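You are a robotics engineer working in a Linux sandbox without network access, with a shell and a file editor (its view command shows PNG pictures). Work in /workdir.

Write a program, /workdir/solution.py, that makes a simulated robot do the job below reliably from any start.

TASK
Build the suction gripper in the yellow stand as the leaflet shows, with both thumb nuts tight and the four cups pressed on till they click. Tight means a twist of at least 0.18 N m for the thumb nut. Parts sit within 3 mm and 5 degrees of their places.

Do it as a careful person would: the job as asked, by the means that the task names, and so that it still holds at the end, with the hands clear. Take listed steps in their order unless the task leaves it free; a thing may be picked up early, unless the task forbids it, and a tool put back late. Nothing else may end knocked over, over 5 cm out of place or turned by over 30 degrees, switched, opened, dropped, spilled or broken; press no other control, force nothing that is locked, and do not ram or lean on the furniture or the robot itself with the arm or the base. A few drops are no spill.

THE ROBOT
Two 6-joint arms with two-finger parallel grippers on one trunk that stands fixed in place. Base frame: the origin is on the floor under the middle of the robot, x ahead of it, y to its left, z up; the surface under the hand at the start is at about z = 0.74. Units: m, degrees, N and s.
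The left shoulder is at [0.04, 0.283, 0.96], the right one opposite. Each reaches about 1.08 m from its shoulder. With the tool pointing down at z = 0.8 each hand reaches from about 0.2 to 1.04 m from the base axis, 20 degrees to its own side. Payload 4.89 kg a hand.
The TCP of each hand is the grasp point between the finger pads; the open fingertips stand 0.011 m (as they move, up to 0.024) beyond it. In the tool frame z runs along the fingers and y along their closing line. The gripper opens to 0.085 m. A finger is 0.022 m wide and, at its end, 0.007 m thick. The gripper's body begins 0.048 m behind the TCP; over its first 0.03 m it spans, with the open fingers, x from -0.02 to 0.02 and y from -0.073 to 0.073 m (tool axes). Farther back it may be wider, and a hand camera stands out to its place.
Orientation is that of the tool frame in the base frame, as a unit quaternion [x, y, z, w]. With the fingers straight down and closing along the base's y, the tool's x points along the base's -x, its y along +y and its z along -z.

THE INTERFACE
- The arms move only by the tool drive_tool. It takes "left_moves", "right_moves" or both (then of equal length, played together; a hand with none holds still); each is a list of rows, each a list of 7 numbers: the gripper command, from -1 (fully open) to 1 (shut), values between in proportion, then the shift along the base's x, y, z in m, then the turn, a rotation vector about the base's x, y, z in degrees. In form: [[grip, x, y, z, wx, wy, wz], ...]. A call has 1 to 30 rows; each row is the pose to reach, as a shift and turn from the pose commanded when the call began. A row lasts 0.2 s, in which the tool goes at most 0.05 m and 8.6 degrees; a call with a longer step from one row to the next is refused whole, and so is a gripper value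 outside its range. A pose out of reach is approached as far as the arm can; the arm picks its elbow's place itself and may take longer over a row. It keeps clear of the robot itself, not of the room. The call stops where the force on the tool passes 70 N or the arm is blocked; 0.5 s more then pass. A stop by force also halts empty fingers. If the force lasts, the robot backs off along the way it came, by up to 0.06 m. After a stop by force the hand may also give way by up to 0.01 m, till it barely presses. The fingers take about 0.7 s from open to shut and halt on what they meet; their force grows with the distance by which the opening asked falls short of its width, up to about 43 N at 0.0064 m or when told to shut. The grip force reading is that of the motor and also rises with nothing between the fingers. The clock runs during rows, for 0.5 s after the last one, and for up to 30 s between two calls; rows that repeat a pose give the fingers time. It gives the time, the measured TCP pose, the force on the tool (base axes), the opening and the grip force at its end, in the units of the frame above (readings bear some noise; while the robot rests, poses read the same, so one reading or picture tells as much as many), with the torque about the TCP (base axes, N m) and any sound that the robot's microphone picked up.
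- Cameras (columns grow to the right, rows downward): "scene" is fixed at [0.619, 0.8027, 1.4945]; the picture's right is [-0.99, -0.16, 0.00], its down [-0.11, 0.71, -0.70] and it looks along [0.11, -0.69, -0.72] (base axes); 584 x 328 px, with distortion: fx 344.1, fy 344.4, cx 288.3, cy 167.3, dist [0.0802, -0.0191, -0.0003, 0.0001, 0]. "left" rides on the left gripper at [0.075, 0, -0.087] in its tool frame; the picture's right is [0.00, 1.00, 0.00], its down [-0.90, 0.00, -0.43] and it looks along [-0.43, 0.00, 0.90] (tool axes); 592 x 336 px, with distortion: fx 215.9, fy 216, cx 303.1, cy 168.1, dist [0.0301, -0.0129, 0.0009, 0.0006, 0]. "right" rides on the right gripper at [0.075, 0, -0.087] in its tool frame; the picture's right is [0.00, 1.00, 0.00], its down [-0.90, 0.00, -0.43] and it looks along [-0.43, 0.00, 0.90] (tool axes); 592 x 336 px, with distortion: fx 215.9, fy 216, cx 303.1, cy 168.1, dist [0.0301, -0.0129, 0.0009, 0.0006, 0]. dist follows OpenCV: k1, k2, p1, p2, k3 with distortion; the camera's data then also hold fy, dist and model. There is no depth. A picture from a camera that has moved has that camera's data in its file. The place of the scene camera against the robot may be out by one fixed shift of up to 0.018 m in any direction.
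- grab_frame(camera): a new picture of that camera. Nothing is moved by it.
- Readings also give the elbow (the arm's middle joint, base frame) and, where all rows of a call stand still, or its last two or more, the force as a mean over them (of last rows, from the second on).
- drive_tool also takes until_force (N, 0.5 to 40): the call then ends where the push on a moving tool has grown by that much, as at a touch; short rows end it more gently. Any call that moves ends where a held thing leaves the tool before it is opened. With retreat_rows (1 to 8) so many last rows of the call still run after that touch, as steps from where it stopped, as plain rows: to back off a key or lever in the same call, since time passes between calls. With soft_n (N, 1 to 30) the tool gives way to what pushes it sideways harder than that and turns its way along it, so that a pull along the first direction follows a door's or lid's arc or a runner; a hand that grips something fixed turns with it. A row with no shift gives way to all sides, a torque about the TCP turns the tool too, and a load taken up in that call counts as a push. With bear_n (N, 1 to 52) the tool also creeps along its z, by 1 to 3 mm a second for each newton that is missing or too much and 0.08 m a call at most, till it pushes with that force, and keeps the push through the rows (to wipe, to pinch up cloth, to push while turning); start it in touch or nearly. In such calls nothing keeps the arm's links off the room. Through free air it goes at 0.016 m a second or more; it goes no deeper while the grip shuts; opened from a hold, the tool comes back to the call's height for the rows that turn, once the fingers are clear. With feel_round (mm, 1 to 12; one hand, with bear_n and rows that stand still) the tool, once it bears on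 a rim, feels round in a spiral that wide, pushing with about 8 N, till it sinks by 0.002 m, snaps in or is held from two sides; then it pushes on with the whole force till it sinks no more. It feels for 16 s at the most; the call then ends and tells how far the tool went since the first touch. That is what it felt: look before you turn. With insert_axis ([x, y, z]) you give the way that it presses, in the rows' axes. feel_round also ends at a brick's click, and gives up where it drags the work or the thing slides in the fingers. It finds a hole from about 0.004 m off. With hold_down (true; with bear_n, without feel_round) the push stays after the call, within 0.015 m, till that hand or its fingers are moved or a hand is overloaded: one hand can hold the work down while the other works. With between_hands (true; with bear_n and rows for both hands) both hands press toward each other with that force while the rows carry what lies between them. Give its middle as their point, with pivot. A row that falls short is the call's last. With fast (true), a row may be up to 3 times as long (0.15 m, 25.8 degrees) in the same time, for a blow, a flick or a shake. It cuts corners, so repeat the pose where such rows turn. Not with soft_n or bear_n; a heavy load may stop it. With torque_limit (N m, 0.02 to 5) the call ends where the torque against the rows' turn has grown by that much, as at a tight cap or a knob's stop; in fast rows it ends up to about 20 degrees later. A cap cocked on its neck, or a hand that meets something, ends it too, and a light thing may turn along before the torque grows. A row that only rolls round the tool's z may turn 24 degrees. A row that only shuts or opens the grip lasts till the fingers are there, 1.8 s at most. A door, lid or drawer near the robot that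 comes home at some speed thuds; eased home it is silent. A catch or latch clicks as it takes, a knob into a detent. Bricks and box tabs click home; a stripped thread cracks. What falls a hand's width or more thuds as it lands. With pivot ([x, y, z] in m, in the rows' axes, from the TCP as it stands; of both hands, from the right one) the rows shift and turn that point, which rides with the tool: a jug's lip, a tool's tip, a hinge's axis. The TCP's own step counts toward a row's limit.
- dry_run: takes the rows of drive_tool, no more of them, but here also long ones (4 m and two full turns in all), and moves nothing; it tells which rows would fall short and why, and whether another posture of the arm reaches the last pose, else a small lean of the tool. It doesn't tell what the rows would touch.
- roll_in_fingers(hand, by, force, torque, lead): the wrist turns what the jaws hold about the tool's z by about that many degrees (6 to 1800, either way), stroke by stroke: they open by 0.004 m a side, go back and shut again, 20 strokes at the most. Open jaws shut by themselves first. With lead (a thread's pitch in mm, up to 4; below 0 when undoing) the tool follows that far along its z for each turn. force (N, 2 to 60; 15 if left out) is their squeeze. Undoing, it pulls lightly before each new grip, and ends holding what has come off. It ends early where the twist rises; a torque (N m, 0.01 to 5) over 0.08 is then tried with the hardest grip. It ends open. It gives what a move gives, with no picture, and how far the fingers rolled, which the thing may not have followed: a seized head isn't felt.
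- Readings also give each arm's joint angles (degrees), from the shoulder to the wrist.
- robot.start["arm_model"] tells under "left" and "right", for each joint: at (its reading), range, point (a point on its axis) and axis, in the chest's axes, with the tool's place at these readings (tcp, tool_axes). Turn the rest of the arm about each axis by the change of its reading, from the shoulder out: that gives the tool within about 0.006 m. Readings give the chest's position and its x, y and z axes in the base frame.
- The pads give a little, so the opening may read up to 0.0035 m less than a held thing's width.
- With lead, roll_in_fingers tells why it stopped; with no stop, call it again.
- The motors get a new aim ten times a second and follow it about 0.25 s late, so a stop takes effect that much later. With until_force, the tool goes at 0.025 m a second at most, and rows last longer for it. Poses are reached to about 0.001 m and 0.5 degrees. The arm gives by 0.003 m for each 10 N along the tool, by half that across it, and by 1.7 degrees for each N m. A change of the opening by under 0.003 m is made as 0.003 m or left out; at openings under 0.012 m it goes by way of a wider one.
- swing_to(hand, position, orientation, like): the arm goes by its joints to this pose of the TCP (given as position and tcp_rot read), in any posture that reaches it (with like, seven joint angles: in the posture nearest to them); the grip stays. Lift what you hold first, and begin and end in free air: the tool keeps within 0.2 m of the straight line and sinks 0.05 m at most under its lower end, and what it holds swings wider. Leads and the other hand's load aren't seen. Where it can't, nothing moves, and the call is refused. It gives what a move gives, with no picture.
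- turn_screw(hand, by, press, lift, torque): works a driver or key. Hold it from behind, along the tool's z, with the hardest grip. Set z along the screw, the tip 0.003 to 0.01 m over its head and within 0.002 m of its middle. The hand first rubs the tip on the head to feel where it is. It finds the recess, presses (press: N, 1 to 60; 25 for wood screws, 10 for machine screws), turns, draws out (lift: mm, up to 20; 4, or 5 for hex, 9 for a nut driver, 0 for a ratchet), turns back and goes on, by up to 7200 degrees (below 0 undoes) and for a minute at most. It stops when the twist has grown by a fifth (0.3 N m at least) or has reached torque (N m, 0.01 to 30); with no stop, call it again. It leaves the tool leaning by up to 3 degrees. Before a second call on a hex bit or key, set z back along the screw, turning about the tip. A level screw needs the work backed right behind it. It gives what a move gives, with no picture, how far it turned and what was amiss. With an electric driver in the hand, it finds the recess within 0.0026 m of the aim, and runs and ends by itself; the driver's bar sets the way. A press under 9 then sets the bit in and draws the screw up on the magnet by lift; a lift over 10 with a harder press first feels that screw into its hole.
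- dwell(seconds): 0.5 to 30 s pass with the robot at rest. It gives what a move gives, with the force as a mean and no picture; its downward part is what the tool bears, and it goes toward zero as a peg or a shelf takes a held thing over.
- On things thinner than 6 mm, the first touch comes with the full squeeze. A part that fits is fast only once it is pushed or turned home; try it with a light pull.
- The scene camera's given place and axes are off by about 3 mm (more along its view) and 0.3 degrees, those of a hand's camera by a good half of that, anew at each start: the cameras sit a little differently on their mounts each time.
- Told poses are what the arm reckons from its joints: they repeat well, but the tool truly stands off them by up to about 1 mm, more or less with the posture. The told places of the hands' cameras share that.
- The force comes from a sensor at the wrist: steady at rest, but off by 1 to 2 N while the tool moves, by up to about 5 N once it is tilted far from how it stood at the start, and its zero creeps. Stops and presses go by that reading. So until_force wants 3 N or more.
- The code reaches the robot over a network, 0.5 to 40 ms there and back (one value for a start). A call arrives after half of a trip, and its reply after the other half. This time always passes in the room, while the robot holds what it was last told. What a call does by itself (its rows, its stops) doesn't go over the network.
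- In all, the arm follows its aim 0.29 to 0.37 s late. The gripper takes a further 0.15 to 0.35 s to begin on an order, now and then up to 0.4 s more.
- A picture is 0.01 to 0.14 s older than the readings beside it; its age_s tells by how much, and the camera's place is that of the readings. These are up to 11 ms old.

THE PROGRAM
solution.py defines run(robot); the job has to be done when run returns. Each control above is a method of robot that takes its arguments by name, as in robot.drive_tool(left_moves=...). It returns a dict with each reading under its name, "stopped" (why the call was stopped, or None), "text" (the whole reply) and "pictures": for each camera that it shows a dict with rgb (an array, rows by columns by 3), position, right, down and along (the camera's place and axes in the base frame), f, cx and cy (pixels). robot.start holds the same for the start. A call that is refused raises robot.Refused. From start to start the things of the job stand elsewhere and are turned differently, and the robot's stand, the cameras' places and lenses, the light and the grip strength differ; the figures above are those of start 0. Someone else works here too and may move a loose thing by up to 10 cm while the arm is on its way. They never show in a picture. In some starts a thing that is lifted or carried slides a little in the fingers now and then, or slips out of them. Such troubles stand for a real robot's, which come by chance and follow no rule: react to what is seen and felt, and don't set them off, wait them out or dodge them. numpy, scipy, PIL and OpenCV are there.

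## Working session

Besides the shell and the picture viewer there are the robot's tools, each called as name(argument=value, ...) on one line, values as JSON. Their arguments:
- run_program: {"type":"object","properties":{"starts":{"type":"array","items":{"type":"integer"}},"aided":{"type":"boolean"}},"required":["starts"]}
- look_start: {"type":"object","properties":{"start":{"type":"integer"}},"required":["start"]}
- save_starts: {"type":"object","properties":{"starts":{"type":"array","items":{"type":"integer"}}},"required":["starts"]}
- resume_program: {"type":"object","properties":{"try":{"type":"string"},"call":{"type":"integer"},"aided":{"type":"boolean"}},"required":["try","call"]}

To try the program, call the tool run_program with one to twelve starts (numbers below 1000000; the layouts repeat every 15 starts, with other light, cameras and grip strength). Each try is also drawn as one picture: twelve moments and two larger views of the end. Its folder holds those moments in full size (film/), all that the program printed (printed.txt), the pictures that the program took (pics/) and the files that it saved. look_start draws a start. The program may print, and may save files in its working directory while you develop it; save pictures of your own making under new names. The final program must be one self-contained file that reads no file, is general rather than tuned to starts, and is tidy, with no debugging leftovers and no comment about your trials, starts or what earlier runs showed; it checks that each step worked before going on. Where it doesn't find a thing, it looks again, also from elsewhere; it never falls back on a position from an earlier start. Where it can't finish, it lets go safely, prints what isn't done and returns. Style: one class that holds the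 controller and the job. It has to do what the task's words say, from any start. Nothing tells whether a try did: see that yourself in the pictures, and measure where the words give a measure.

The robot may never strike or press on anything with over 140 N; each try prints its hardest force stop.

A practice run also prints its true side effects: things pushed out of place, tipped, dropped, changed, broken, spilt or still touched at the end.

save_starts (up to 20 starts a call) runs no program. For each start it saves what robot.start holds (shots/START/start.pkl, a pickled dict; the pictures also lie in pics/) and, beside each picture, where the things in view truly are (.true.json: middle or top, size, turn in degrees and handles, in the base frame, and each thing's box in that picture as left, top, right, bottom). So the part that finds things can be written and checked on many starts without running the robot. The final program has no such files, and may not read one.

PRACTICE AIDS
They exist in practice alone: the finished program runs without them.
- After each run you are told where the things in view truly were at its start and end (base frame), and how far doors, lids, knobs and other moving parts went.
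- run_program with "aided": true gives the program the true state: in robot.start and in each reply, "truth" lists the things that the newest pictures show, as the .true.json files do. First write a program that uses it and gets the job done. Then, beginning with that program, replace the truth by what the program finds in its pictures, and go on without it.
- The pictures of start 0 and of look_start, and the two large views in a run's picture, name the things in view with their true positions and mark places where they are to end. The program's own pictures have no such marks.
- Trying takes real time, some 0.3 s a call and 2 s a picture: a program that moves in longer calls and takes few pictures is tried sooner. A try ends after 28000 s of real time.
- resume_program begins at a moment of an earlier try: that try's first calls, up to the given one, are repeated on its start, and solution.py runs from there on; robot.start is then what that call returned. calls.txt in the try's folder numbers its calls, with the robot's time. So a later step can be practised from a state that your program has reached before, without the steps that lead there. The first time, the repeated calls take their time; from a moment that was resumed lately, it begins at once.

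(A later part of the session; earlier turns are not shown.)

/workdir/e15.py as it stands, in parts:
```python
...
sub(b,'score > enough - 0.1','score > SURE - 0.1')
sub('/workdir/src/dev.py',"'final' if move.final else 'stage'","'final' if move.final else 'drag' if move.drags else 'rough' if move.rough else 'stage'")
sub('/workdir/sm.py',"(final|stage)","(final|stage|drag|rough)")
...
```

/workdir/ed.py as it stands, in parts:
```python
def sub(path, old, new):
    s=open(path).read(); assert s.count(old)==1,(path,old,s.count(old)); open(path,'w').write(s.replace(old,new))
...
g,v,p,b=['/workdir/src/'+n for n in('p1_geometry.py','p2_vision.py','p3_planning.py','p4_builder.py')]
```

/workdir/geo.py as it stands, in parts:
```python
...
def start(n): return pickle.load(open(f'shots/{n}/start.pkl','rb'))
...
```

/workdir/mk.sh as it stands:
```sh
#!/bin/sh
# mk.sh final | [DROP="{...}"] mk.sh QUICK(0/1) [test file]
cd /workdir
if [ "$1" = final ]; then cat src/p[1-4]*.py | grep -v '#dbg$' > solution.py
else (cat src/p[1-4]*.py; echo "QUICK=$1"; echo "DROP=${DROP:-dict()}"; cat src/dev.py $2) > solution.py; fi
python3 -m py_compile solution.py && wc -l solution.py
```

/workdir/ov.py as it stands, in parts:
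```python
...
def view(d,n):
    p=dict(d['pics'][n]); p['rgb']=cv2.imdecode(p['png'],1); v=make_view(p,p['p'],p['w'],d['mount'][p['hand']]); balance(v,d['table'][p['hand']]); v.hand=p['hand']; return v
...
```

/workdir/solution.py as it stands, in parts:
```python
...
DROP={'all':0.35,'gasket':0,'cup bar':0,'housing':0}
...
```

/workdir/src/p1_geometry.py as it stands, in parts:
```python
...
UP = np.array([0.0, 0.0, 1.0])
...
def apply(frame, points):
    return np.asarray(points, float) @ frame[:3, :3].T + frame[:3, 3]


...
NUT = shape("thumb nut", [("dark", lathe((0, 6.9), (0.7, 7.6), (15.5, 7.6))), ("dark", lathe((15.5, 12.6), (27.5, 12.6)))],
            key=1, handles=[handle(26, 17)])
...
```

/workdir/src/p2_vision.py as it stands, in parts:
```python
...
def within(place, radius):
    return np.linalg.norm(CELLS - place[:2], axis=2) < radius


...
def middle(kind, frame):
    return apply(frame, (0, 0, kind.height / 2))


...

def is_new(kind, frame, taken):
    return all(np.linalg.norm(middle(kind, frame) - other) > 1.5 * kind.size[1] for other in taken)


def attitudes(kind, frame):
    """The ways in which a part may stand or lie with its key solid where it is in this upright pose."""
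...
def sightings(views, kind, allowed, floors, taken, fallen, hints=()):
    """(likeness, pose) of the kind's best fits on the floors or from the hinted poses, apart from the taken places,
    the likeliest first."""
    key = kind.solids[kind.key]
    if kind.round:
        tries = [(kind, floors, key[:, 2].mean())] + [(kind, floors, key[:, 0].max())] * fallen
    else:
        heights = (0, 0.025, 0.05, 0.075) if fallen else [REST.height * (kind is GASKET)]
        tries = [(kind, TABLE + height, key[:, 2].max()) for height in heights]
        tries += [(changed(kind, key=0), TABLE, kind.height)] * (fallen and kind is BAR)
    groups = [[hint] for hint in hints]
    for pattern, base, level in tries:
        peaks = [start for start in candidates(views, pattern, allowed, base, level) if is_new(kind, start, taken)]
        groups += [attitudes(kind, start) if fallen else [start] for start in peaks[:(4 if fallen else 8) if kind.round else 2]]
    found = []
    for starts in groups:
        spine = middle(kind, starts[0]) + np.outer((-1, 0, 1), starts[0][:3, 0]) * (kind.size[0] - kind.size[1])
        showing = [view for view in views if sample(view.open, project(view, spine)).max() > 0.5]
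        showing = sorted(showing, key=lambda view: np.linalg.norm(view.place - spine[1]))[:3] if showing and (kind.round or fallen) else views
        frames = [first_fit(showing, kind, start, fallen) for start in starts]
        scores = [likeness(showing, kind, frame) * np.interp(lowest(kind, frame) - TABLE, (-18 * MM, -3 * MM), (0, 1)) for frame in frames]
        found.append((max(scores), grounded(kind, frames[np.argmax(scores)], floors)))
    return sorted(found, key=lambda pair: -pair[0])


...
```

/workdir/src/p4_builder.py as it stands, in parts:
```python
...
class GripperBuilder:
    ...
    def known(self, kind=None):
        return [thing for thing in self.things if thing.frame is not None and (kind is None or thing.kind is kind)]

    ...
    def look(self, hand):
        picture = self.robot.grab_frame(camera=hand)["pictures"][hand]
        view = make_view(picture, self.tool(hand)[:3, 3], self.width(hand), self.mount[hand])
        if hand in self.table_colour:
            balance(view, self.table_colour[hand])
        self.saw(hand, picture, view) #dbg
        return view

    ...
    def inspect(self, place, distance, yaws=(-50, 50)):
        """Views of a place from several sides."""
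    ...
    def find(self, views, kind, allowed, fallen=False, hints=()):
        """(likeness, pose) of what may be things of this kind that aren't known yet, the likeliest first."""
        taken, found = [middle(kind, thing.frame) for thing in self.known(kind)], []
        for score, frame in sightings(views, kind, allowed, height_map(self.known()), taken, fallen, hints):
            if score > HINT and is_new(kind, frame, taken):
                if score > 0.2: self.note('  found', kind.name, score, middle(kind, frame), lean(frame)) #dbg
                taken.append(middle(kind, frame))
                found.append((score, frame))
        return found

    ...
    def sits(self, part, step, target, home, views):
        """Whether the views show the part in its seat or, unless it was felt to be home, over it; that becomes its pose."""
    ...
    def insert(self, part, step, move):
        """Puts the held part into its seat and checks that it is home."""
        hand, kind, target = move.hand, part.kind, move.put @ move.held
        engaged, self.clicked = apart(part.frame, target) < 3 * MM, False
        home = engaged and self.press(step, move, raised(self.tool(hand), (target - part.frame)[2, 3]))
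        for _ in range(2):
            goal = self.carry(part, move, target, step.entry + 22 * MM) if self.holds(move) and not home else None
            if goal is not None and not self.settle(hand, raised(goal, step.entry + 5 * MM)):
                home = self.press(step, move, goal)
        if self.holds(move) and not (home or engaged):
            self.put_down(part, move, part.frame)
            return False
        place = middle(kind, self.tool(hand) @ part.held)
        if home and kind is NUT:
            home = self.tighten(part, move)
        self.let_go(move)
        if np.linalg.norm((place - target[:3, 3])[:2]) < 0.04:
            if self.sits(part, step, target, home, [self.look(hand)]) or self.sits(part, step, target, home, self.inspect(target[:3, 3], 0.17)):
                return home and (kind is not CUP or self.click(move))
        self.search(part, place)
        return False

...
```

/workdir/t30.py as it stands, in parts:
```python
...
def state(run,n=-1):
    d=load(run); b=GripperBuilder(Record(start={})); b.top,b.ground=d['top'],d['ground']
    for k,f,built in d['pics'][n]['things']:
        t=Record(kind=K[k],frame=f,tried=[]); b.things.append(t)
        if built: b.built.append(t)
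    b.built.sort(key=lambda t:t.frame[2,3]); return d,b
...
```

```bash
cd /workdir && cat ov.py; cat res.py; cat sm2.sh; cat t41.py; cat t30.py; cat ed.py
```

```text
"""ov.py START|RUNDIR t0 t1 [tags] : overlays of the fits logged between these times"""
from lib import *
import sys
def load(s):
    d=s if '/' in str(s) else sorted(glob.glob(f'runs/*_start{s}'))[-1]
    return pickle.load(open(d+'/dev.pkl','rb'))
def view(d,n):
    p=dict(d['pics'][n]); p['rgb']=cv2.imdecode(p['png'],1); v=make_view(p,p['p'],p['w'],d['mount'][p['hand']]); balance(v,d['table'][p['hand']]); v.hand=p['hand']; return v
def tile(d,sh,size=240):
    v=view(d,sh['n']); u=sh['u']; im=np.clip(255*(v.rgb*np.float32([0.43,0.51,0.57]))**0.65,0,255).astype(np.uint8)
    if not len(u): return cv2.resize(im,(size,size))
    c=(u.min(0)+u.max(0))/2; half=int(max(np.ptp(u,axis=0).max()/2+10,30)); x0,y0=int(c[0])-half,int(c[1])-half; s=size/2/half
    crop=cv2.resize(cv2.warpAffine(im,np.float32([[1,0,-x0],[0,1,-y0]]),(2*half,2*half)),(size,size),interpolation=cv2.INTER_CUBIC)
    for q in (u-[x0,y0]+0.5)*s-0.5: cv2.circle(crop,(int(q[0]*16),int(q[1]*16)),12 if s>2 else 5,(255,0,255),-1,cv2.LINE_AA,4)
    return crop
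if __name__=='__main__':
    d=load(sys.argv[1]); S=[s for s in d['shots'] if float(sys.argv[2])<=s['t']<=float(sys.argv[3]) and (len(sys.argv)<5 or s['tag'] in sys.argv[4].split(','))]
    cols=6 if len(S)>8 else 4 if len(S)>3 else len(S)
    grid([tile(d,s,min(1440//cols,480)) for s in S[:24]],'pics/a.png',cols,flip=False,labels=['%.0f %s %s'%(s['t'],s['tag'],s['kind']) for s in S])
"""res.py RUNDIR TIME : writes tests/resume.py that restores what was known at the first picture after TIME"""
import pickle,sys,zlib,base64
d=pickle.load(open(sys.argv[1]+'/dev.pkl','rb')); p=next(p for p in d['pics'] if p['t']>=float(sys.argv[2]))
s=dict(things=[(k,f if f is not None or len(sys.argv)<4 else pickle.load(open('/tmp/f.pkl','rb')),b) for k,f,b in p['things']],**{k:d[k] for k in('top','ground','mount','table')})
open('tests/resume.py','w').write('''
STATE=%r
def TEST(b):
    import zlib,base64
    s=pickle.loads(zlib.decompress(base64.b64decode(STATE))); K={k.name:k for k in [t.kind for t in LEAFLET]+[STAND,BLOCK,REST]}
    b.top,b.ground,b.mount,b.table_colour=s['top'],s['ground'],s['mount'],s['table']
    for k,f,built in s['things']:
        t=Record(kind=K[k],frame=f,tried=[]); b.things.append(t)
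        if built:
            b.built.append(t); t.showing=next((x.showing for x in LEAFLET if x.kind is t.kind),t.kind)
    order=[STAND]+[x.kind for x in LEAFLET]; b.built.sort(key=lambda t:[k is t.kind for k in order].index(True))
    def build():
        for step in LEAFLET:
            host=b.known(step.host)[0]
            for seat in sorted(step.seats,key=lambda seat:-(host.frame@seat)[1,3])[sum(t.kind is step.kind for t in b.built):]: b.install(step,seat)
    b.build=build; b.work()
'''%base64.b64encode(zlib.compress(pickle.dumps(s))).decode())
print([(k,f is None) for k,f,bu in p['things'] if f is None], p['t'])
#!/bin/sh
# sm2.sh START...: only the lines with something unusual
cd /workdir; python3 sm.py "$@" | sed 's/|TUMBLE [^|]*|INDUCED[^|]*|LOST[^|]*/|TUMB /; s/|INDUCED[^|]*|LOST[^|]*/|DROP /; s/|SEARCH[^|]*//g; s/|si [^|]*//; s/STOPPED[^|]*left the tool[^|]*|LOST[^|]*/SLIP /; s/ *|/|/g; s/spotted [a-z ]*/@/g; s/put down/pd/g; s#/workdir/runs/##' | grep -E "_start|TUMB|DROP|SLIP|LOST|@|None|ROUGH|DRAG|NO|STOP|BLOCK|Trace|Error| [lr] " | cut -c1-${W:-230} | head -${N:-45}
"""t41.py RUN kind x,y,z : sight a fallen part in the last two pictures and plan for it"""
from t30 import *
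import time
d,b=state(sys.argv[1]); kind=K[sys.argv[2]]; p=[t for t in b.things if t.kind is kind and t.frame is None][0]
vs=[view(d,n) for n in (-2,-1)]; c=np.array(eval(sys.argv[3]))
s,p.frame=sightings(vs,kind,within(c,0.05),height_map(b.known()),[],True)[0]; print(s,middle(kind,p.frame).round(3),p.frame[:3,2].round(2),p.frame[:3,0].round(2))
pickle.dump(p.frame,open('/tmp/f.pkl','wb'))
step=[s for s in LEAFLET if s.kind is kind][0]; host=b.known(step.host)[0]; t=time.time()
m=plan_move(p,b.heights(p),b.top,host.frame@step.seats[0],step); print(time.time()-t, m and (m.hand,m.rough,m.drags,round(m.score,1),state_of(m.hand,m.pick).round(3),state_of(m.hand,m.put).round(3),m.grip.width))
cv2.imwrite('pics/a.png',plot(b))
"""state of a run at its last picture: height map with the parts"""
from ov import *
K={k.name:k for k in list(KIND.values())+[STAND,BLOCK,REST]}
def state(run,n=-1):
    d=load(run); b=GripperBuilder(Record(start={})); b.top,b.ground=d['top'],d['ground']
    for k,f,built in d['pics'][n]['things']:
        t=Record(kind=K[k],frame=f,tried=[]); b.things.append(t)
        if built: b.built.append(t)
    b.built.sort(key=lambda t:t.frame[2,3]); return d,b
def plot(b):
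    h=b.heights(); im=cv2.applyColorMap(np.uint8(np.clip((h-TABLE)/0.1,0,1)**0.6*255),cv2.COLORMAP_VIRIDIS); im[~b.top]//=2
    return cv2.resize(im[::-1,::-1],None,fx=2,fy=2,interpolation=cv2.INTER_NEAREST)
if __name__=='__main__':
    ims=[]
    for run in sys.argv[1:]:
        d,b=state(run); ims.append(plot(b))
        for t in b.loose():
            if lean(t.frame)>3: print(run,t.kind.name,middle(t.kind,t.frame).round(3),t.frame[:3,2].round(2))
    cv2.imwrite('pics/a.png',np.vstack(ims))
def sub(path, old, new):
    s=open(path).read(); assert s.count(old)==1,(path,old,s.count(old)); open(path,'w').write(s.replace(old,new))
def between(path, a, z, new):
    s=open(path).read(); i=s.index(a); j=s.index(z,i) if z else len(s); open(path,'w').write(s[:i]+new+s[j:])
g,v,p,b=['/workdir/src/'+n for n in('p1_geometry.py','p2_vision.py','p3_planning.py','p4_builder.py')]
```

```bash
cd /workdir && cat pv.py; python3 pv.py 222 500 530; grep -n "" runs/035_start222/log.txt | awk -F: '{split($2,a," "); if (a[1]>=500 && a[1]<=600) print}' | cut -c1-150
```

```text
"""pv.py START t0 t1 [step] : whole pictures taken between these times"""
from ov import *
d=load(sys.argv[1]); N=[i for i,q in enumerate(d['pics']) if float(sys.argv[2])<=q['t']<=float(sys.argv[3])][::int(sys.argv[4]) if len(sys.argv)>4 else 1][:9]
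ims=[np.clip(255*(view(d,n).rgb*np.float32([0.43,0.51,0.57]))**0.65,0,255).astype(np.uint8) for n in N]
grid(ims,'pics/a.png',2 if len(ims)<=4 else 3,flip=False,labels=['#%d t%.0f %s'%(n,d['pics'][n]['t'],d['pics'][n]['hand']) for n in N])
152:  501 sits 0.00 [-0.1 -0.0 -2.3]
153:  508 sits 0.00 [0.3 0.1 10.1]
154:  508 SEARCH thumb nut [0.850 -0.057 0.740]
155:  515   found thumb nut 0.31 [0.850 0.079 0.849] 180
156:  515   found thumb nut 0.20 [0.911 0.085 0.754] 0.00
157:  526   found thumb nut 0.38 [0.850 0.078 0.848] 180
158:  526 spotted thumb nut 0.38 [0.850 0.078 0.848] 180
159:  526 PLAN thumb nut stage left 9.3 (0.846 0.092 0.858 -75 60_-0)>(0.750 0.073 0.768 -90 -30_-0)
160:  532 hover 0.25 [0.3 -1.1] 0.00
161:  532 SEARCH thumb nut [0.850 0.078 0.740]
162:  538   found thumb nut 0.20 [0.864 0.099 0.827] 90
163:  547   found thumb nut 0.37 [0.850 0.078 0.849] 180
164:  547 spotted thumb nut 0.37 [0.850 0.078 0.849] 180
165:  547 PLAN thumb nut stage left 9.3 (0.846 0.092 0.858 -75 60_-0)>(0.750 0.073 0.768 -90 -30_-0)
166:  554 hover 0.26 [-0.4 0.3] 0.00
167:  558 grip 25.5 34.1 [-0.1 0.1 -0.5]
168:  558 held 0.08 [-0.5 0.1 -0.3]
169:  560 STOPPED  8 (left hand): the held thing left the tool; the commanded pose is now the  [0.798 0.083 0.887] (0.30 -0.50 1.30)
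170:  560 LOST thumb nut 18.1 False
171:  563 SEARCH thumb nut [0.798 0.078 0.740]
172:  569   found thumb nut 0.39 [0.872 0.113 0.828] 0.00
173:  569   found thumb nut 0.30 [0.829 0.090 0.786] 90
174:  569   found thumb nut 0.21 [0.843 0.091 0.854] 90
175:  586   found thumb nut 0.23 [0.843 0.086 0.854] 90
176:  586   found thumb nut 0.21 [0.828 0.092 0.784] 90
177:  594   found thumb nut 0.66 [0.847 0.088 0.846] 0.00
178:  594 spotted thumb nut 0.66 [0.847 0.088 0.846] 0.00
179:  594 PLAN thumb nut stage left 19.9 (0.847 0.088 0.873 -15 0_0)>(0.750 -0.010 0.781 -15 0_0)
180:  598 hover 0.80 [-0.1 0.1] 0.00
```

View /workdir/pics/a.png

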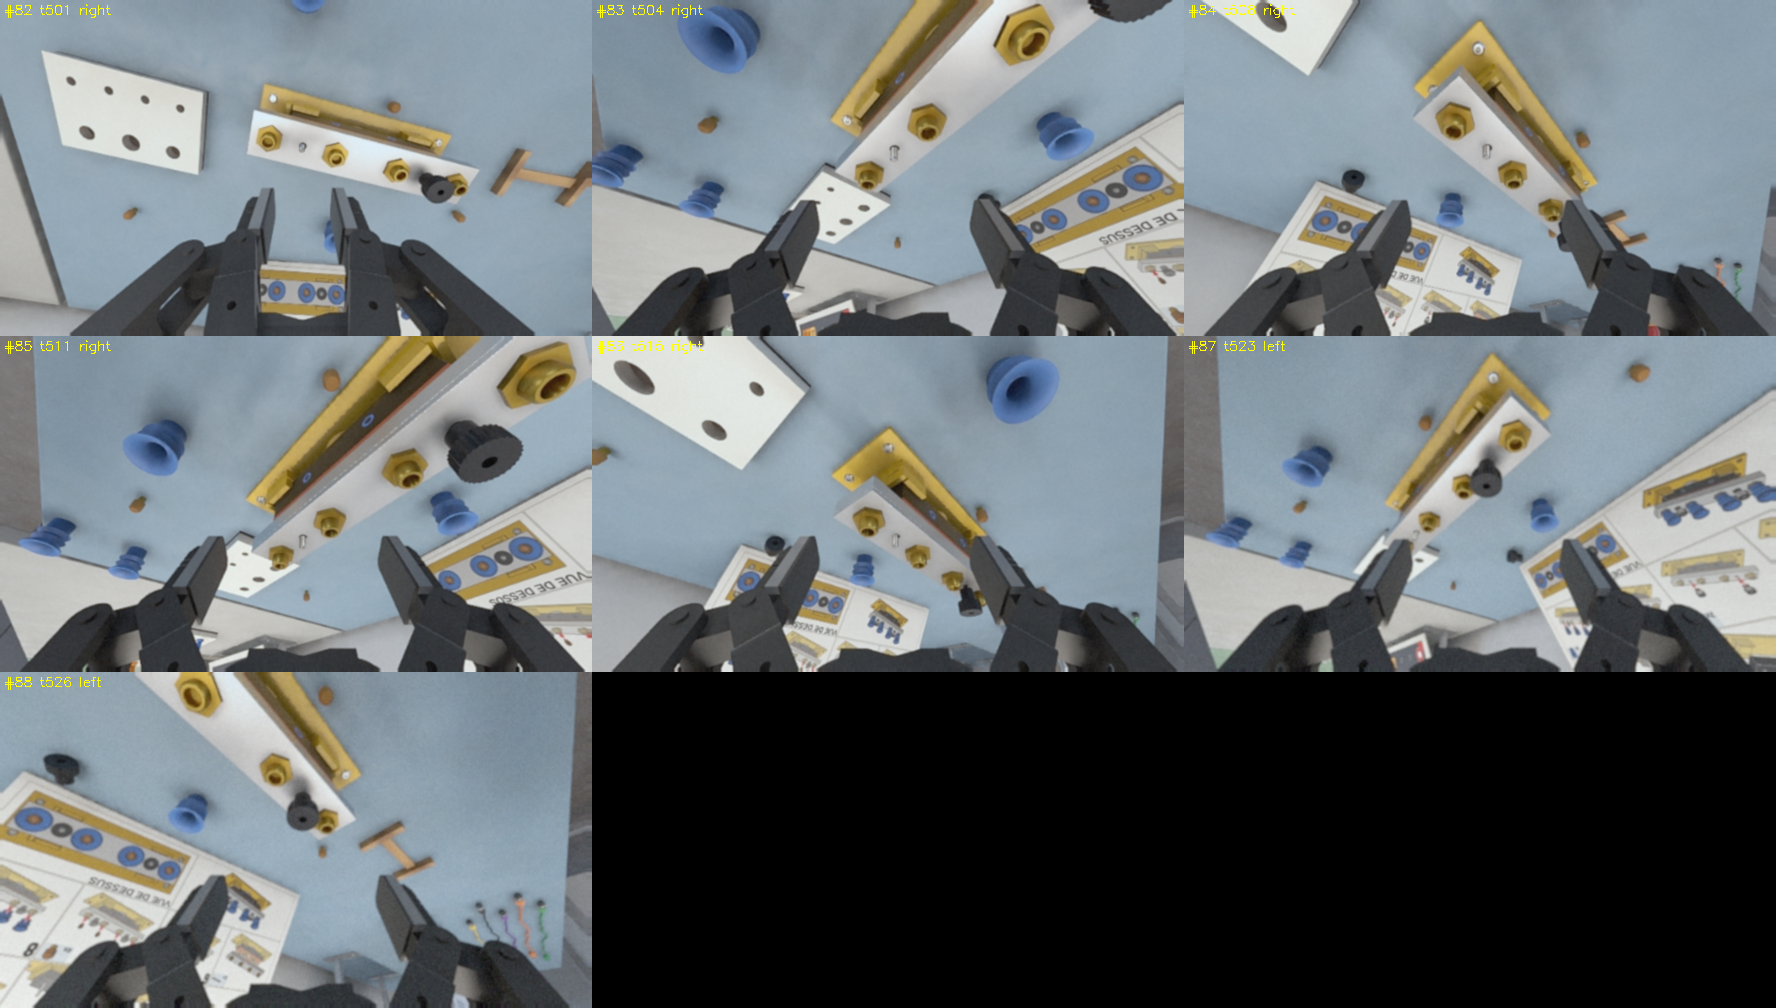

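```bash
cd /workdir && grep -v found runs/035_start222/log.txt | cut -c1-160 | awk '$1>=120 && $1<=205'; python3 ov.py 222 150 380 sits,hover,held,inhand
```

```text
  121 spotted silencer 0.65 [0.700 -0.240 0.759] 0.00
  121 PLAN silencer final right 19.0 (0.700 -0.240 0.791 15 0_0)>(0.851 0.011 0.819 15 0_0)
  125 sight 0.65 [0.0 -0.0 -0.1] [-0.0 0.1 0.1]
  128 hover 0.63 [0.6 0.2] 0.00
  133 grip 20 34.5 [0.3 -0.0 -0.3]
  133 held 0.66 [0.8 -0.4 -0.3]
  136 in hand 0.71 [0.0 0.0 0.1] [0.0 0.0 0.0]
  142 pressed [0.1 -0.1 -0.5] (0.90 -0.30 -0.40) True
  144 sits 0.60 [-0.2 -0.3 1.9]
  144 PLAN cartridge stage right 16.6 (1.027 -0.187 0.794 15 25_0)>(0.755 -0.021 0.794 15 25_0)
  147 hover 0.87 [1.1 0.6] 0.00
  154 grip 15.9 31.4 [0.0 0.4 1.0]
  154 held 0.76 [-1.0 -0.1 1.6]
  158 in hand 0.68 [0.0 0.0 0.9] [0.0 0.0 0.0]
  164 put down [0.1 -0.1 1.1]
  166 PLAN cartridge final left 19.1 (0.760 -0.020 0.791 -60 0_-0)>(0.851 0.045 0.819 -90 0_0)
  173 sight 0.56 [-0.4 -0.7 -0.1] [-0.0 -0.0 -0.0]
  175 hover 0.72 [-1.7 -1.3] 0.00
  180 grip 15.5 37.7 [0.5 -0.3 -0.5]
  180 held 0.53 [0.9 -0.0 -0.5]
  183 INDUCED row 8/9 [0.850 0.043 0.865]
  184 LOST cartridge 9.20 False
  187 sits 0.84 [0.0 0.3 5.1]
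  187 PLAN cartridge final left 19.0 (0.850 0.044 0.824 -90 0_0)>(0.850 0.044 0.819 -90 0_0)
  188 hover 0.67 [0.2 0.8] 0.00
  193 grip 15.5 31.6 [-0.5 -0.3 0.8]
  193 held 0.24 [1.002 0.164 0.763]
  194 pressed [0.0 -0.1 5.0] (0.10 0.30 1.10) False
  202 FELT [-1.9 -1.5 4.4] (1.10 0.80 0.60) False : it sank and bears again, or is held from
  204 in hand 0.27 [0.0 0.0 0.8] [0.0 0.0 0.0]
```

View /workdir/pics/a.png

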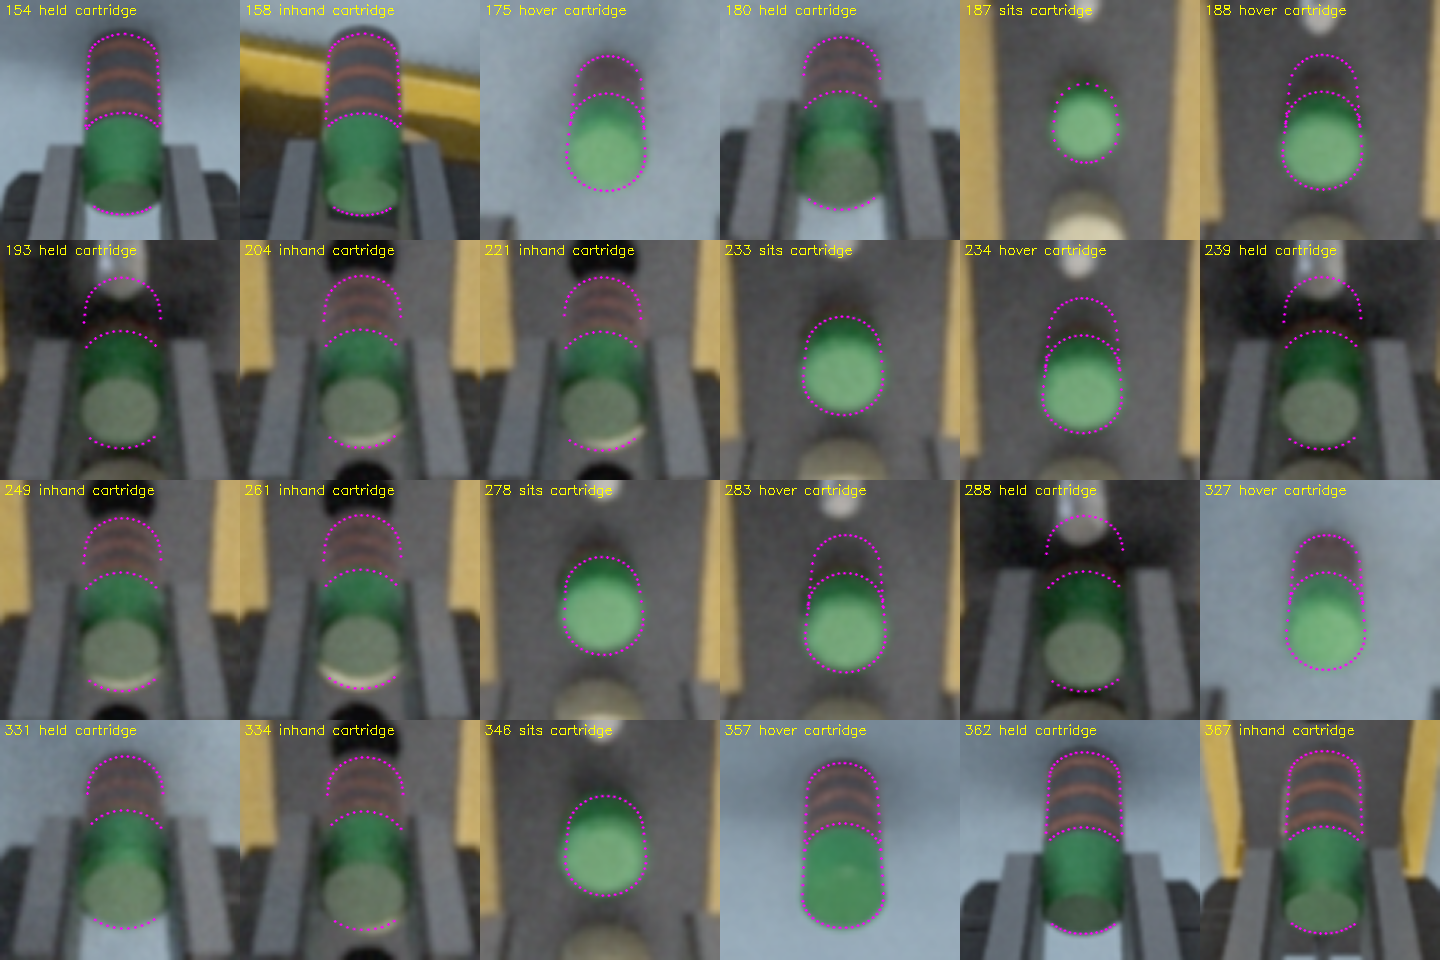

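```bash
cd /workdir && cp -r src src_old5 && python3 - <<'E'
from ed import *
sub(v,'''def is_new(kind, frame, taken):
    return all(np.linalg.norm(middle(kind, frame) - other) > 1.5 * kind.size[1] for other in taken)
''','''def is_new(kind, frame, taken):
    """Whether this pose puts the kind's telling colour elsewhere than all the taken poses do."""
    key = kind.solids[kind.key].mean(axis=0) * UP
    return all(np.linalg.norm(apply(frame - other, key)) > 1.5 * kind.size[1] for other in taken)
''')
sub(v,"apart from the taken places,","apart from the taken ones,")
sub(b,"taken, found = [middle(kind, thing.frame) for thing in self.known(kind)], []","taken, found = [thing.frame for thing in self.known(kind)], []")
sub(b,"taken.append(middle(kind, frame))","taken.append(frame)")
sub(b,'''            if self.sits(part, step, target, home, [self.look(hand)]) or self.sits(part, step, target, home, self.inspect(target[:3, 3], 0.17)):
''','''            at_a_glance = home and self.sits(part, step, target, home, [self.look(hand)])
            if at_a_glance or self.sits(part, step, target, home, self.inspect(target[:3, 3], 0.17)):
''')
E
grep -n "time\|^1[0-9][0-9] \|^2[0-9][0-9] " runs/035_start222/calls.txt | head -5; awk '{print}' runs/035_start222/calls.txt | sed -n '1,3p'; grep -nE " (18[0-9]|49[0-9]|50[0-2])\.[0-9]+" runs/035_start222/calls.txt | cut -c1-100
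```

```text
100:100 173.2 s drive_tool
101:101 173.2 s grab_frame
102:102 175.3 s drive_tool
103:103 175.3 s grab_frame
104:104 176.4 s drive_tool
1 1.8 s drive_tool
2 4.4 s drive_tool
3 4.4 s grab_frame
106:106 180.4 s drive_tool
107:107 180.4 s grab_frame
108:108 183.3 s drive_tool
109:109 184.5 s drive_tool
110:110 185.7 s drive_tool
111:111 187.1 s drive_tool
112:112 187.1 s grab_frame
113:113 188.4 s drive_tool
114:114 188.4 s grab_frame
115:115 189.4 s drive_tool
294:294 491.7 s drive_tool
295:295 493.7 s drive_tool
296:296 493.7 s grab_frame
297:297 497.2 s drive_tool
298:298 498.4 s drive_tool
299:299 499.5 s drive_tool
300:300 500.9 s drive_tool
301:301 500.9 s grab_frame
```

```bash
cd /workdir && cat lib.py | head -20; ./mk.sh 1 && cat > t46.py <<'E'
from t30 import *
d,b=state('runs/035_start222',85); b.note=lambda *a:print(*a)
for ns in ((85,86),(87,88)):
    vs=[view(d,n) for n in ns]
    b.find(vs,NUT,b.top&within(np.array([0.85,-0.057]),0.18),True); print()
E
python3 t46.py
```

```text
import glob
for f in sorted(glob.glob('/workdir/src/p[1-4]*.py')): exec(compile(open(f).read(),f,'exec'))
from data import *
from geo import Cam
def tool_of(p):
    M=np.eye(4); M[:3,:3]=Rotation.from_quat(p['q']).as_matrix(); M[:3,3]=p['p']; return M
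KIND={'ejector housing':HOUSING,'gasket':GASKET,'cup bar':BAR,'silencer':SILENCER,'ejector cartridge':CARTRIDGE,'thumb nut':NUT,'bronze strainer':STRAINER,'bellows cup':CUP}
def true_pose(o): return pose((o['centre'][0],o['centre'][1],o['foot_top_z'][0]),(0,0,o['yaw']))
def draw(view,items,centre=None,half=40,s=5):
    im=np.clip(255*(view.rgb*np.float32([0.43,0.51,0.57]))**0.75,0,255).astype(np.uint8)
    if centre is None: x0=y0=0; crop=im
    else:
        c=project(view,centre); x0,y0=int(c[0])-half,int(c[1])-half
        crop=cv2.warpAffine(im,np.float32([[1,0,-x0],[0,1,-y0]]),(2*half,2*half))
    crop=cv2.resize(crop,None,fx=s,fy=s,interpolation=cv2.INTER_CUBIC)
    for k,f,*col in items:
        e=np.vstack([outline(view,k,f),marked_edges(view,k,f)])
        for u in (project(view,e[:,:3])-[x0,y0]+0.5)*s-0.5: cv2.circle(crop,(int(np.clip(u[0],-99,9999)*16),int(np.clip(u[1],-99,9999)*16)),14 if s>1.5 else 6,col[0] if col else (255,0,255),-1,cv2.LINE_AA,4)
    return crop
1533 solution.py
  found thumb nut 0.20363771395945268 [0.91064185 0.08484176 0.75375001] 0.0
```

```bash
cd /workdir && python3 res.py runs/035_start222 501 && ./mk.sh 0 tests/resume.py
```

```text
[] 503.8
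1549 solution.py
```

resume_program(try="035_start222", call=301)

```text
start 222: the program ran to its end; ended at 501 s after 0 calls; force stops 0; side effects: none; picture: runs/036_start222/film.png
truly, at the start (base frame, m): ejector housing middle [0.956, 0.303, 0.777], turned 121.0 degrees; ejector cartridge middle [1.028, -0.36, 0.759], turned -16.0 degrees; ejector cartridge middle [1.032, -0.186, 0.759], turned 128.0 degrees; silencer middle [0.775, -0.247, 0.759], turned 119.0 degrees; gasket middle [0.832, 0.298, 0.756], turned -86.0 degrees; cup bar middle [0.695, 0.202, 0.756], turned 103.0 degrees; bronze strainer middle [0.86, 0.032, 0.758], turned -75.0 degrees; bronze strainer middle [0.713, -0.198, 0.75], turned 163.0 degrees; bronze strainer middle [1.043, -0.279, 0.75], turned -134.0 degrees; bronze strainer middle [0.794, 0.042, 0.75], turned 148.0 degrees; thumb nut middle [0.807, 0.427, 0.753], turned -141.0 degrees; thumb nut middle [0.737, 0.037, 0.753], turned 71.0 degrees; bellows cup middle [0.714, -0.087, 0.76], turned -114.0 degrees; bellows cup middle [0.995, 0.033, 0.76], turned -118.0 degrees; bellows cup middle [0.734, -0.334, 0.76], turned -114.0 degrees; bellows cup middle [0.64, -0.323, 0.76], turned -49.0 degrees
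truly, at the end (base frame, m): ejector housing middle [0.85, 0.01, 0.789], turned 90.0 degrees; silencer middle [0.85, 0.01, 0.787], turned 95.0 degrees; gasket middle [0.85, 0.01, 0.794], turned -90.0 degrees; cup bar middle [0.85, 0.011, 0.812], turned 90.0 degrees; bronze strainer middle [0.92, 0.21, 0.75], turned -75.0 degrees; bronze strainer middle [0.713, -0.198, 0.75], turned 163.0 degrees; bronze strainer middle [1.043, -0.279, 0.75], turned -134.0 degrees; bronze strainer middle [0.794, 0.042, 0.75], turned 148.0 degrees; thumb nut middle [0.85, 0.078, 0.833], turned 22.0 degrees; thumb nut middle [1.061, -0.088, 0.753], turned -72.0 degrees; bellows cup middle [0.714, -0.087, 0.76], turned -114.0 degrees; bellows cup middle [0.995, 0.033, 0.76], turned -118.0 degrees; bellows cup middle [0.734, -0.334, 0.76], turned -114.0 degrees; bellows cup middle [0.64, -0.323, 0.76], turned -49.0 degrees; white parts block middle [0.89, -0.265, 0.749], turned -90.0 degrees; orange plug middle [0.695, 0.602, 0.747], turned 171.0 degrees
~~~~~~~~^^^^^^^^^^^
  File "solution.py", line 1526, in install
    super().install(step, seat)
    ~~~~~~~~~~~~~~~^^^^^^^^^^^^
  File "solution.py", line 1426, in install
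    if self.pick(part, move) and self.insert(part, step, move):
       ~~~~~~~~~^^^^^^^^^^^^
  File "solution.py", line 1211, in pick
    self.travel(hand, raised(move.pick, HOVER))
    ~~~~~~~~~~~^^^^^^^^^^^^^^^^^^^^^^^^^^^^^^^^
  File "solution.py", line 1507, in travel
    if not hasattr(self, 'rng'): self.rng = np.random.default_rng(int(abs(self.robot.start['pictures']['left']['rgb'].sum())))
                                                                          ~~~~~~~~~~~~~~~~~~~~~~~~~~~~^^^^^^^^
KeyError: 'left'
```

resume_program(try="035_start222", call=300)

```text
start 222: the program ran to its end; ended at 501 s after 0 calls; force stops 0; side effects: none; picture: runs/037_start222/film.png
truly, at the start (base frame, m): ejector housing middle [0.956, 0.303, 0.777], turned 121.0 degrees; ejector cartridge middle [1.028, -0.36, 0.759], turned -16.0 degrees; ejector cartridge middle [1.032, -0.186, 0.759], turned 128.0 degrees; silencer middle [0.775, -0.247, 0.759], turned 119.0 degrees; gasket middle [0.832, 0.298, 0.756], turned -86.0 degrees; cup bar middle [0.695, 0.202, 0.756], turned 103.0 degrees; bronze strainer middle [0.86, 0.032, 0.758], turned -75.0 degrees; bronze strainer middle [0.713, -0.198, 0.75], turned 163.0 degrees; bronze strainer middle [1.043, -0.279, 0.75], turned -134.0 degrees; bronze strainer middle [0.794, 0.042, 0.75], turned 148.0 degrees; thumb nut middle [0.807, 0.427, 0.753], turned -141.0 degrees; thumb nut middle [0.737, 0.037, 0.753], turned 71.0 degrees; bellows cup middle [0.714, -0.087, 0.76], turned -114.0 degrees; bellows cup middle [0.995, 0.033, 0.76], turned -118.0 degrees; bellows cup middle [0.734, -0.334, 0.76], turned -114.0 degrees; bellows cup middle [0.64, -0.323, 0.76], turned -49.0 degrees
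truly, at the end (base frame, m): ejector housing middle [0.85, 0.01, 0.789], turned 90.0 degrees; silencer middle [0.85, 0.01, 0.787], turned 95.0 degrees; gasket middle [0.85, 0.01, 0.794], turned -90.0 degrees; cup bar middle [0.85, 0.011, 0.812], turned 90.0 degrees; bronze strainer middle [0.92, 0.21, 0.75], turned -75.0 degrees; bronze strainer middle [0.713, -0.198, 0.75], turned 163.0 degrees; bronze strainer middle [1.043, -0.279, 0.75], turned -134.0 degrees; bronze strainer middle [0.794, 0.042, 0.75], turned 148.0 degrees; thumb nut middle [0.85, 0.078, 0.833], turned 22.0 degrees; thumb nut middle [1.061, -0.088, 0.753], turned -72.0 degrees; bellows cup middle [0.714, -0.087, 0.76], turned -114.0 degrees; bellows cup middle [0.995, 0.033, 0.76], turned -118.0 degrees; bellows cup middle [0.734, -0.334, 0.76], turned -114.0 degrees; bellows cup middle [0.64, -0.323, 0.76], turned -49.0 degrees; white parts block middle [0.89, -0.265, 0.749], turned -90.0 degrees; orange plug middle [0.695, 0.602, 0.747], turned 171.0 degrees
~~~~~~~~^^^^^^^^^^^
  File "solution.py", line 1526, in install
    super().install(step, seat)
    ~~~~~~~~~~~~~~~^^^^^^^^^^^^
  File "solution.py", line 1426, in install
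    if self.pick(part, move) and self.insert(part, step, move):
       ~~~~~~~~~^^^^^^^^^^^^
  File "solution.py", line 1211, in pick
    self.travel(hand, raised(move.pick, HOVER))
    ~~~~~~~~~~~^^^^^^^^^^^^^^^^^^^^^^^^^^^^^^^^
  File "solution.py", line 1507, in travel
    if not hasattr(self, 'rng'): self.rng = np.random.default_rng(int(abs(self.robot.start['pictures']['left']['rgb'].sum())))
                                                                          ~~~~~~~~~~~~~~~~~~~~~~~~~~~~^^^^^^^^
KeyError: 'left'
```

```bash
cd /workdir && python3 - <<'E'
from ed import *
sub('/workdir/src/dev.py',"int(abs(self.robot.start['pictures']['left']['rgb'].sum()))","int(1e4 * abs(self.robot.start['left_position'][0] + self.robot.start['right_position'][1])) + DROP.get('seed', 0) + int(sum(p['rgb'].sum() for p in self.robot.start['pictures'].values()))")
E
./mk.sh 0 tests/resume.py
```

```text
1549 solution.py
```

resume_program(try="035_start222", call=300)

```text
start 222: the program ran to its end; ended at 1045 s after 249 calls; force stops 0; side effects: none; picture: runs/038_start222/film.png
truly, at the start (base frame, m): ejector housing middle [0.956, 0.303, 0.777], turned 121.0 degrees; ejector cartridge middle [1.028, -0.36, 0.759], turned -16.0 degrees; ejector cartridge middle [1.032, -0.186, 0.759], turned 128.0 degrees; silencer middle [0.775, -0.247, 0.759], turned 119.0 degrees; gasket middle [0.832, 0.298, 0.756], turned -86.0 degrees; cup bar middle [0.695, 0.202, 0.756], turned 103.0 degrees; bronze strainer middle [0.86, 0.032, 0.758], turned -75.0 degrees; bronze strainer middle [0.713, -0.198, 0.75], turned 163.0 degrees; bronze strainer middle [1.043, -0.279, 0.75], turned -134.0 degrees; bronze strainer middle [0.794, 0.042, 0.75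], turned 148.0 degrees; thumb nut middle [0.807, 0.427, 0.753], turned -141.0 degrees; thumb nut middle [0.737, 0.037, 0.753], turned 71.0 degrees; bellows cup middle [0.714, -0.087, 0.76], turned -114.0 degrees; bellows cup middle [0.995, 0.033, 0.76], turned -118.0 degrees; bellows cup middle [0.734, -0.334, 0.76], turned -114.0 degrees; bellows cup middle [0.64, -0.323, 0.76], turned -49.0 degrees
truly, at the end (base frame, m): ejector housing middle [0.85, 0.01, 0.789], turned 90.0 degrees; gasket middle [0.85, 0.01, 0.794], turned -90.0 degrees; cup bar middle [0.85, 0.011, 0.812], turned 90.0 degrees; bronze strainer middle [0.85, 0.112, 0.83], turned -75.0 degrees; bronze strainer middle [0.85, -0.023, 0.83], turned -122.0 degrees; bronze strainer middle [0.85, -0.091, 0.83], turned 136.0 degrees; bronze strainer middle [0.85, 0.044, 0.83], turned 58.0 degrees; thumb nut middle [0.85, 0.078, 0.833], turned 22.0 degrees; thumb nut middle [0.85, -0.058, 0.827], turned -178.0 degrees; bellows cup middle [0.85, 0.045, 0.839], turned -125.0 degrees; bellows cup middle [0.85, 0.113, 0.839], turned -89.0 degrees; bellows cup middle [0.85, -0.091, 0.839], turned -37.0 degrees; bellows cup middle [0.85, -0.023, 0.839], turned -64.0 degrees; green plug middle [0.66, 0.672, 0.747], turned 171.0 degrees; black plug middle [0.765, 0.597, 0.747], turned 171.0 degrees; purple plug middle [0.73, 0.667, 0.747], turned 171.0 degrees
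```

```bash
cd /workdir && ./mk.sh 0
```

```text
1533 solution.py
```

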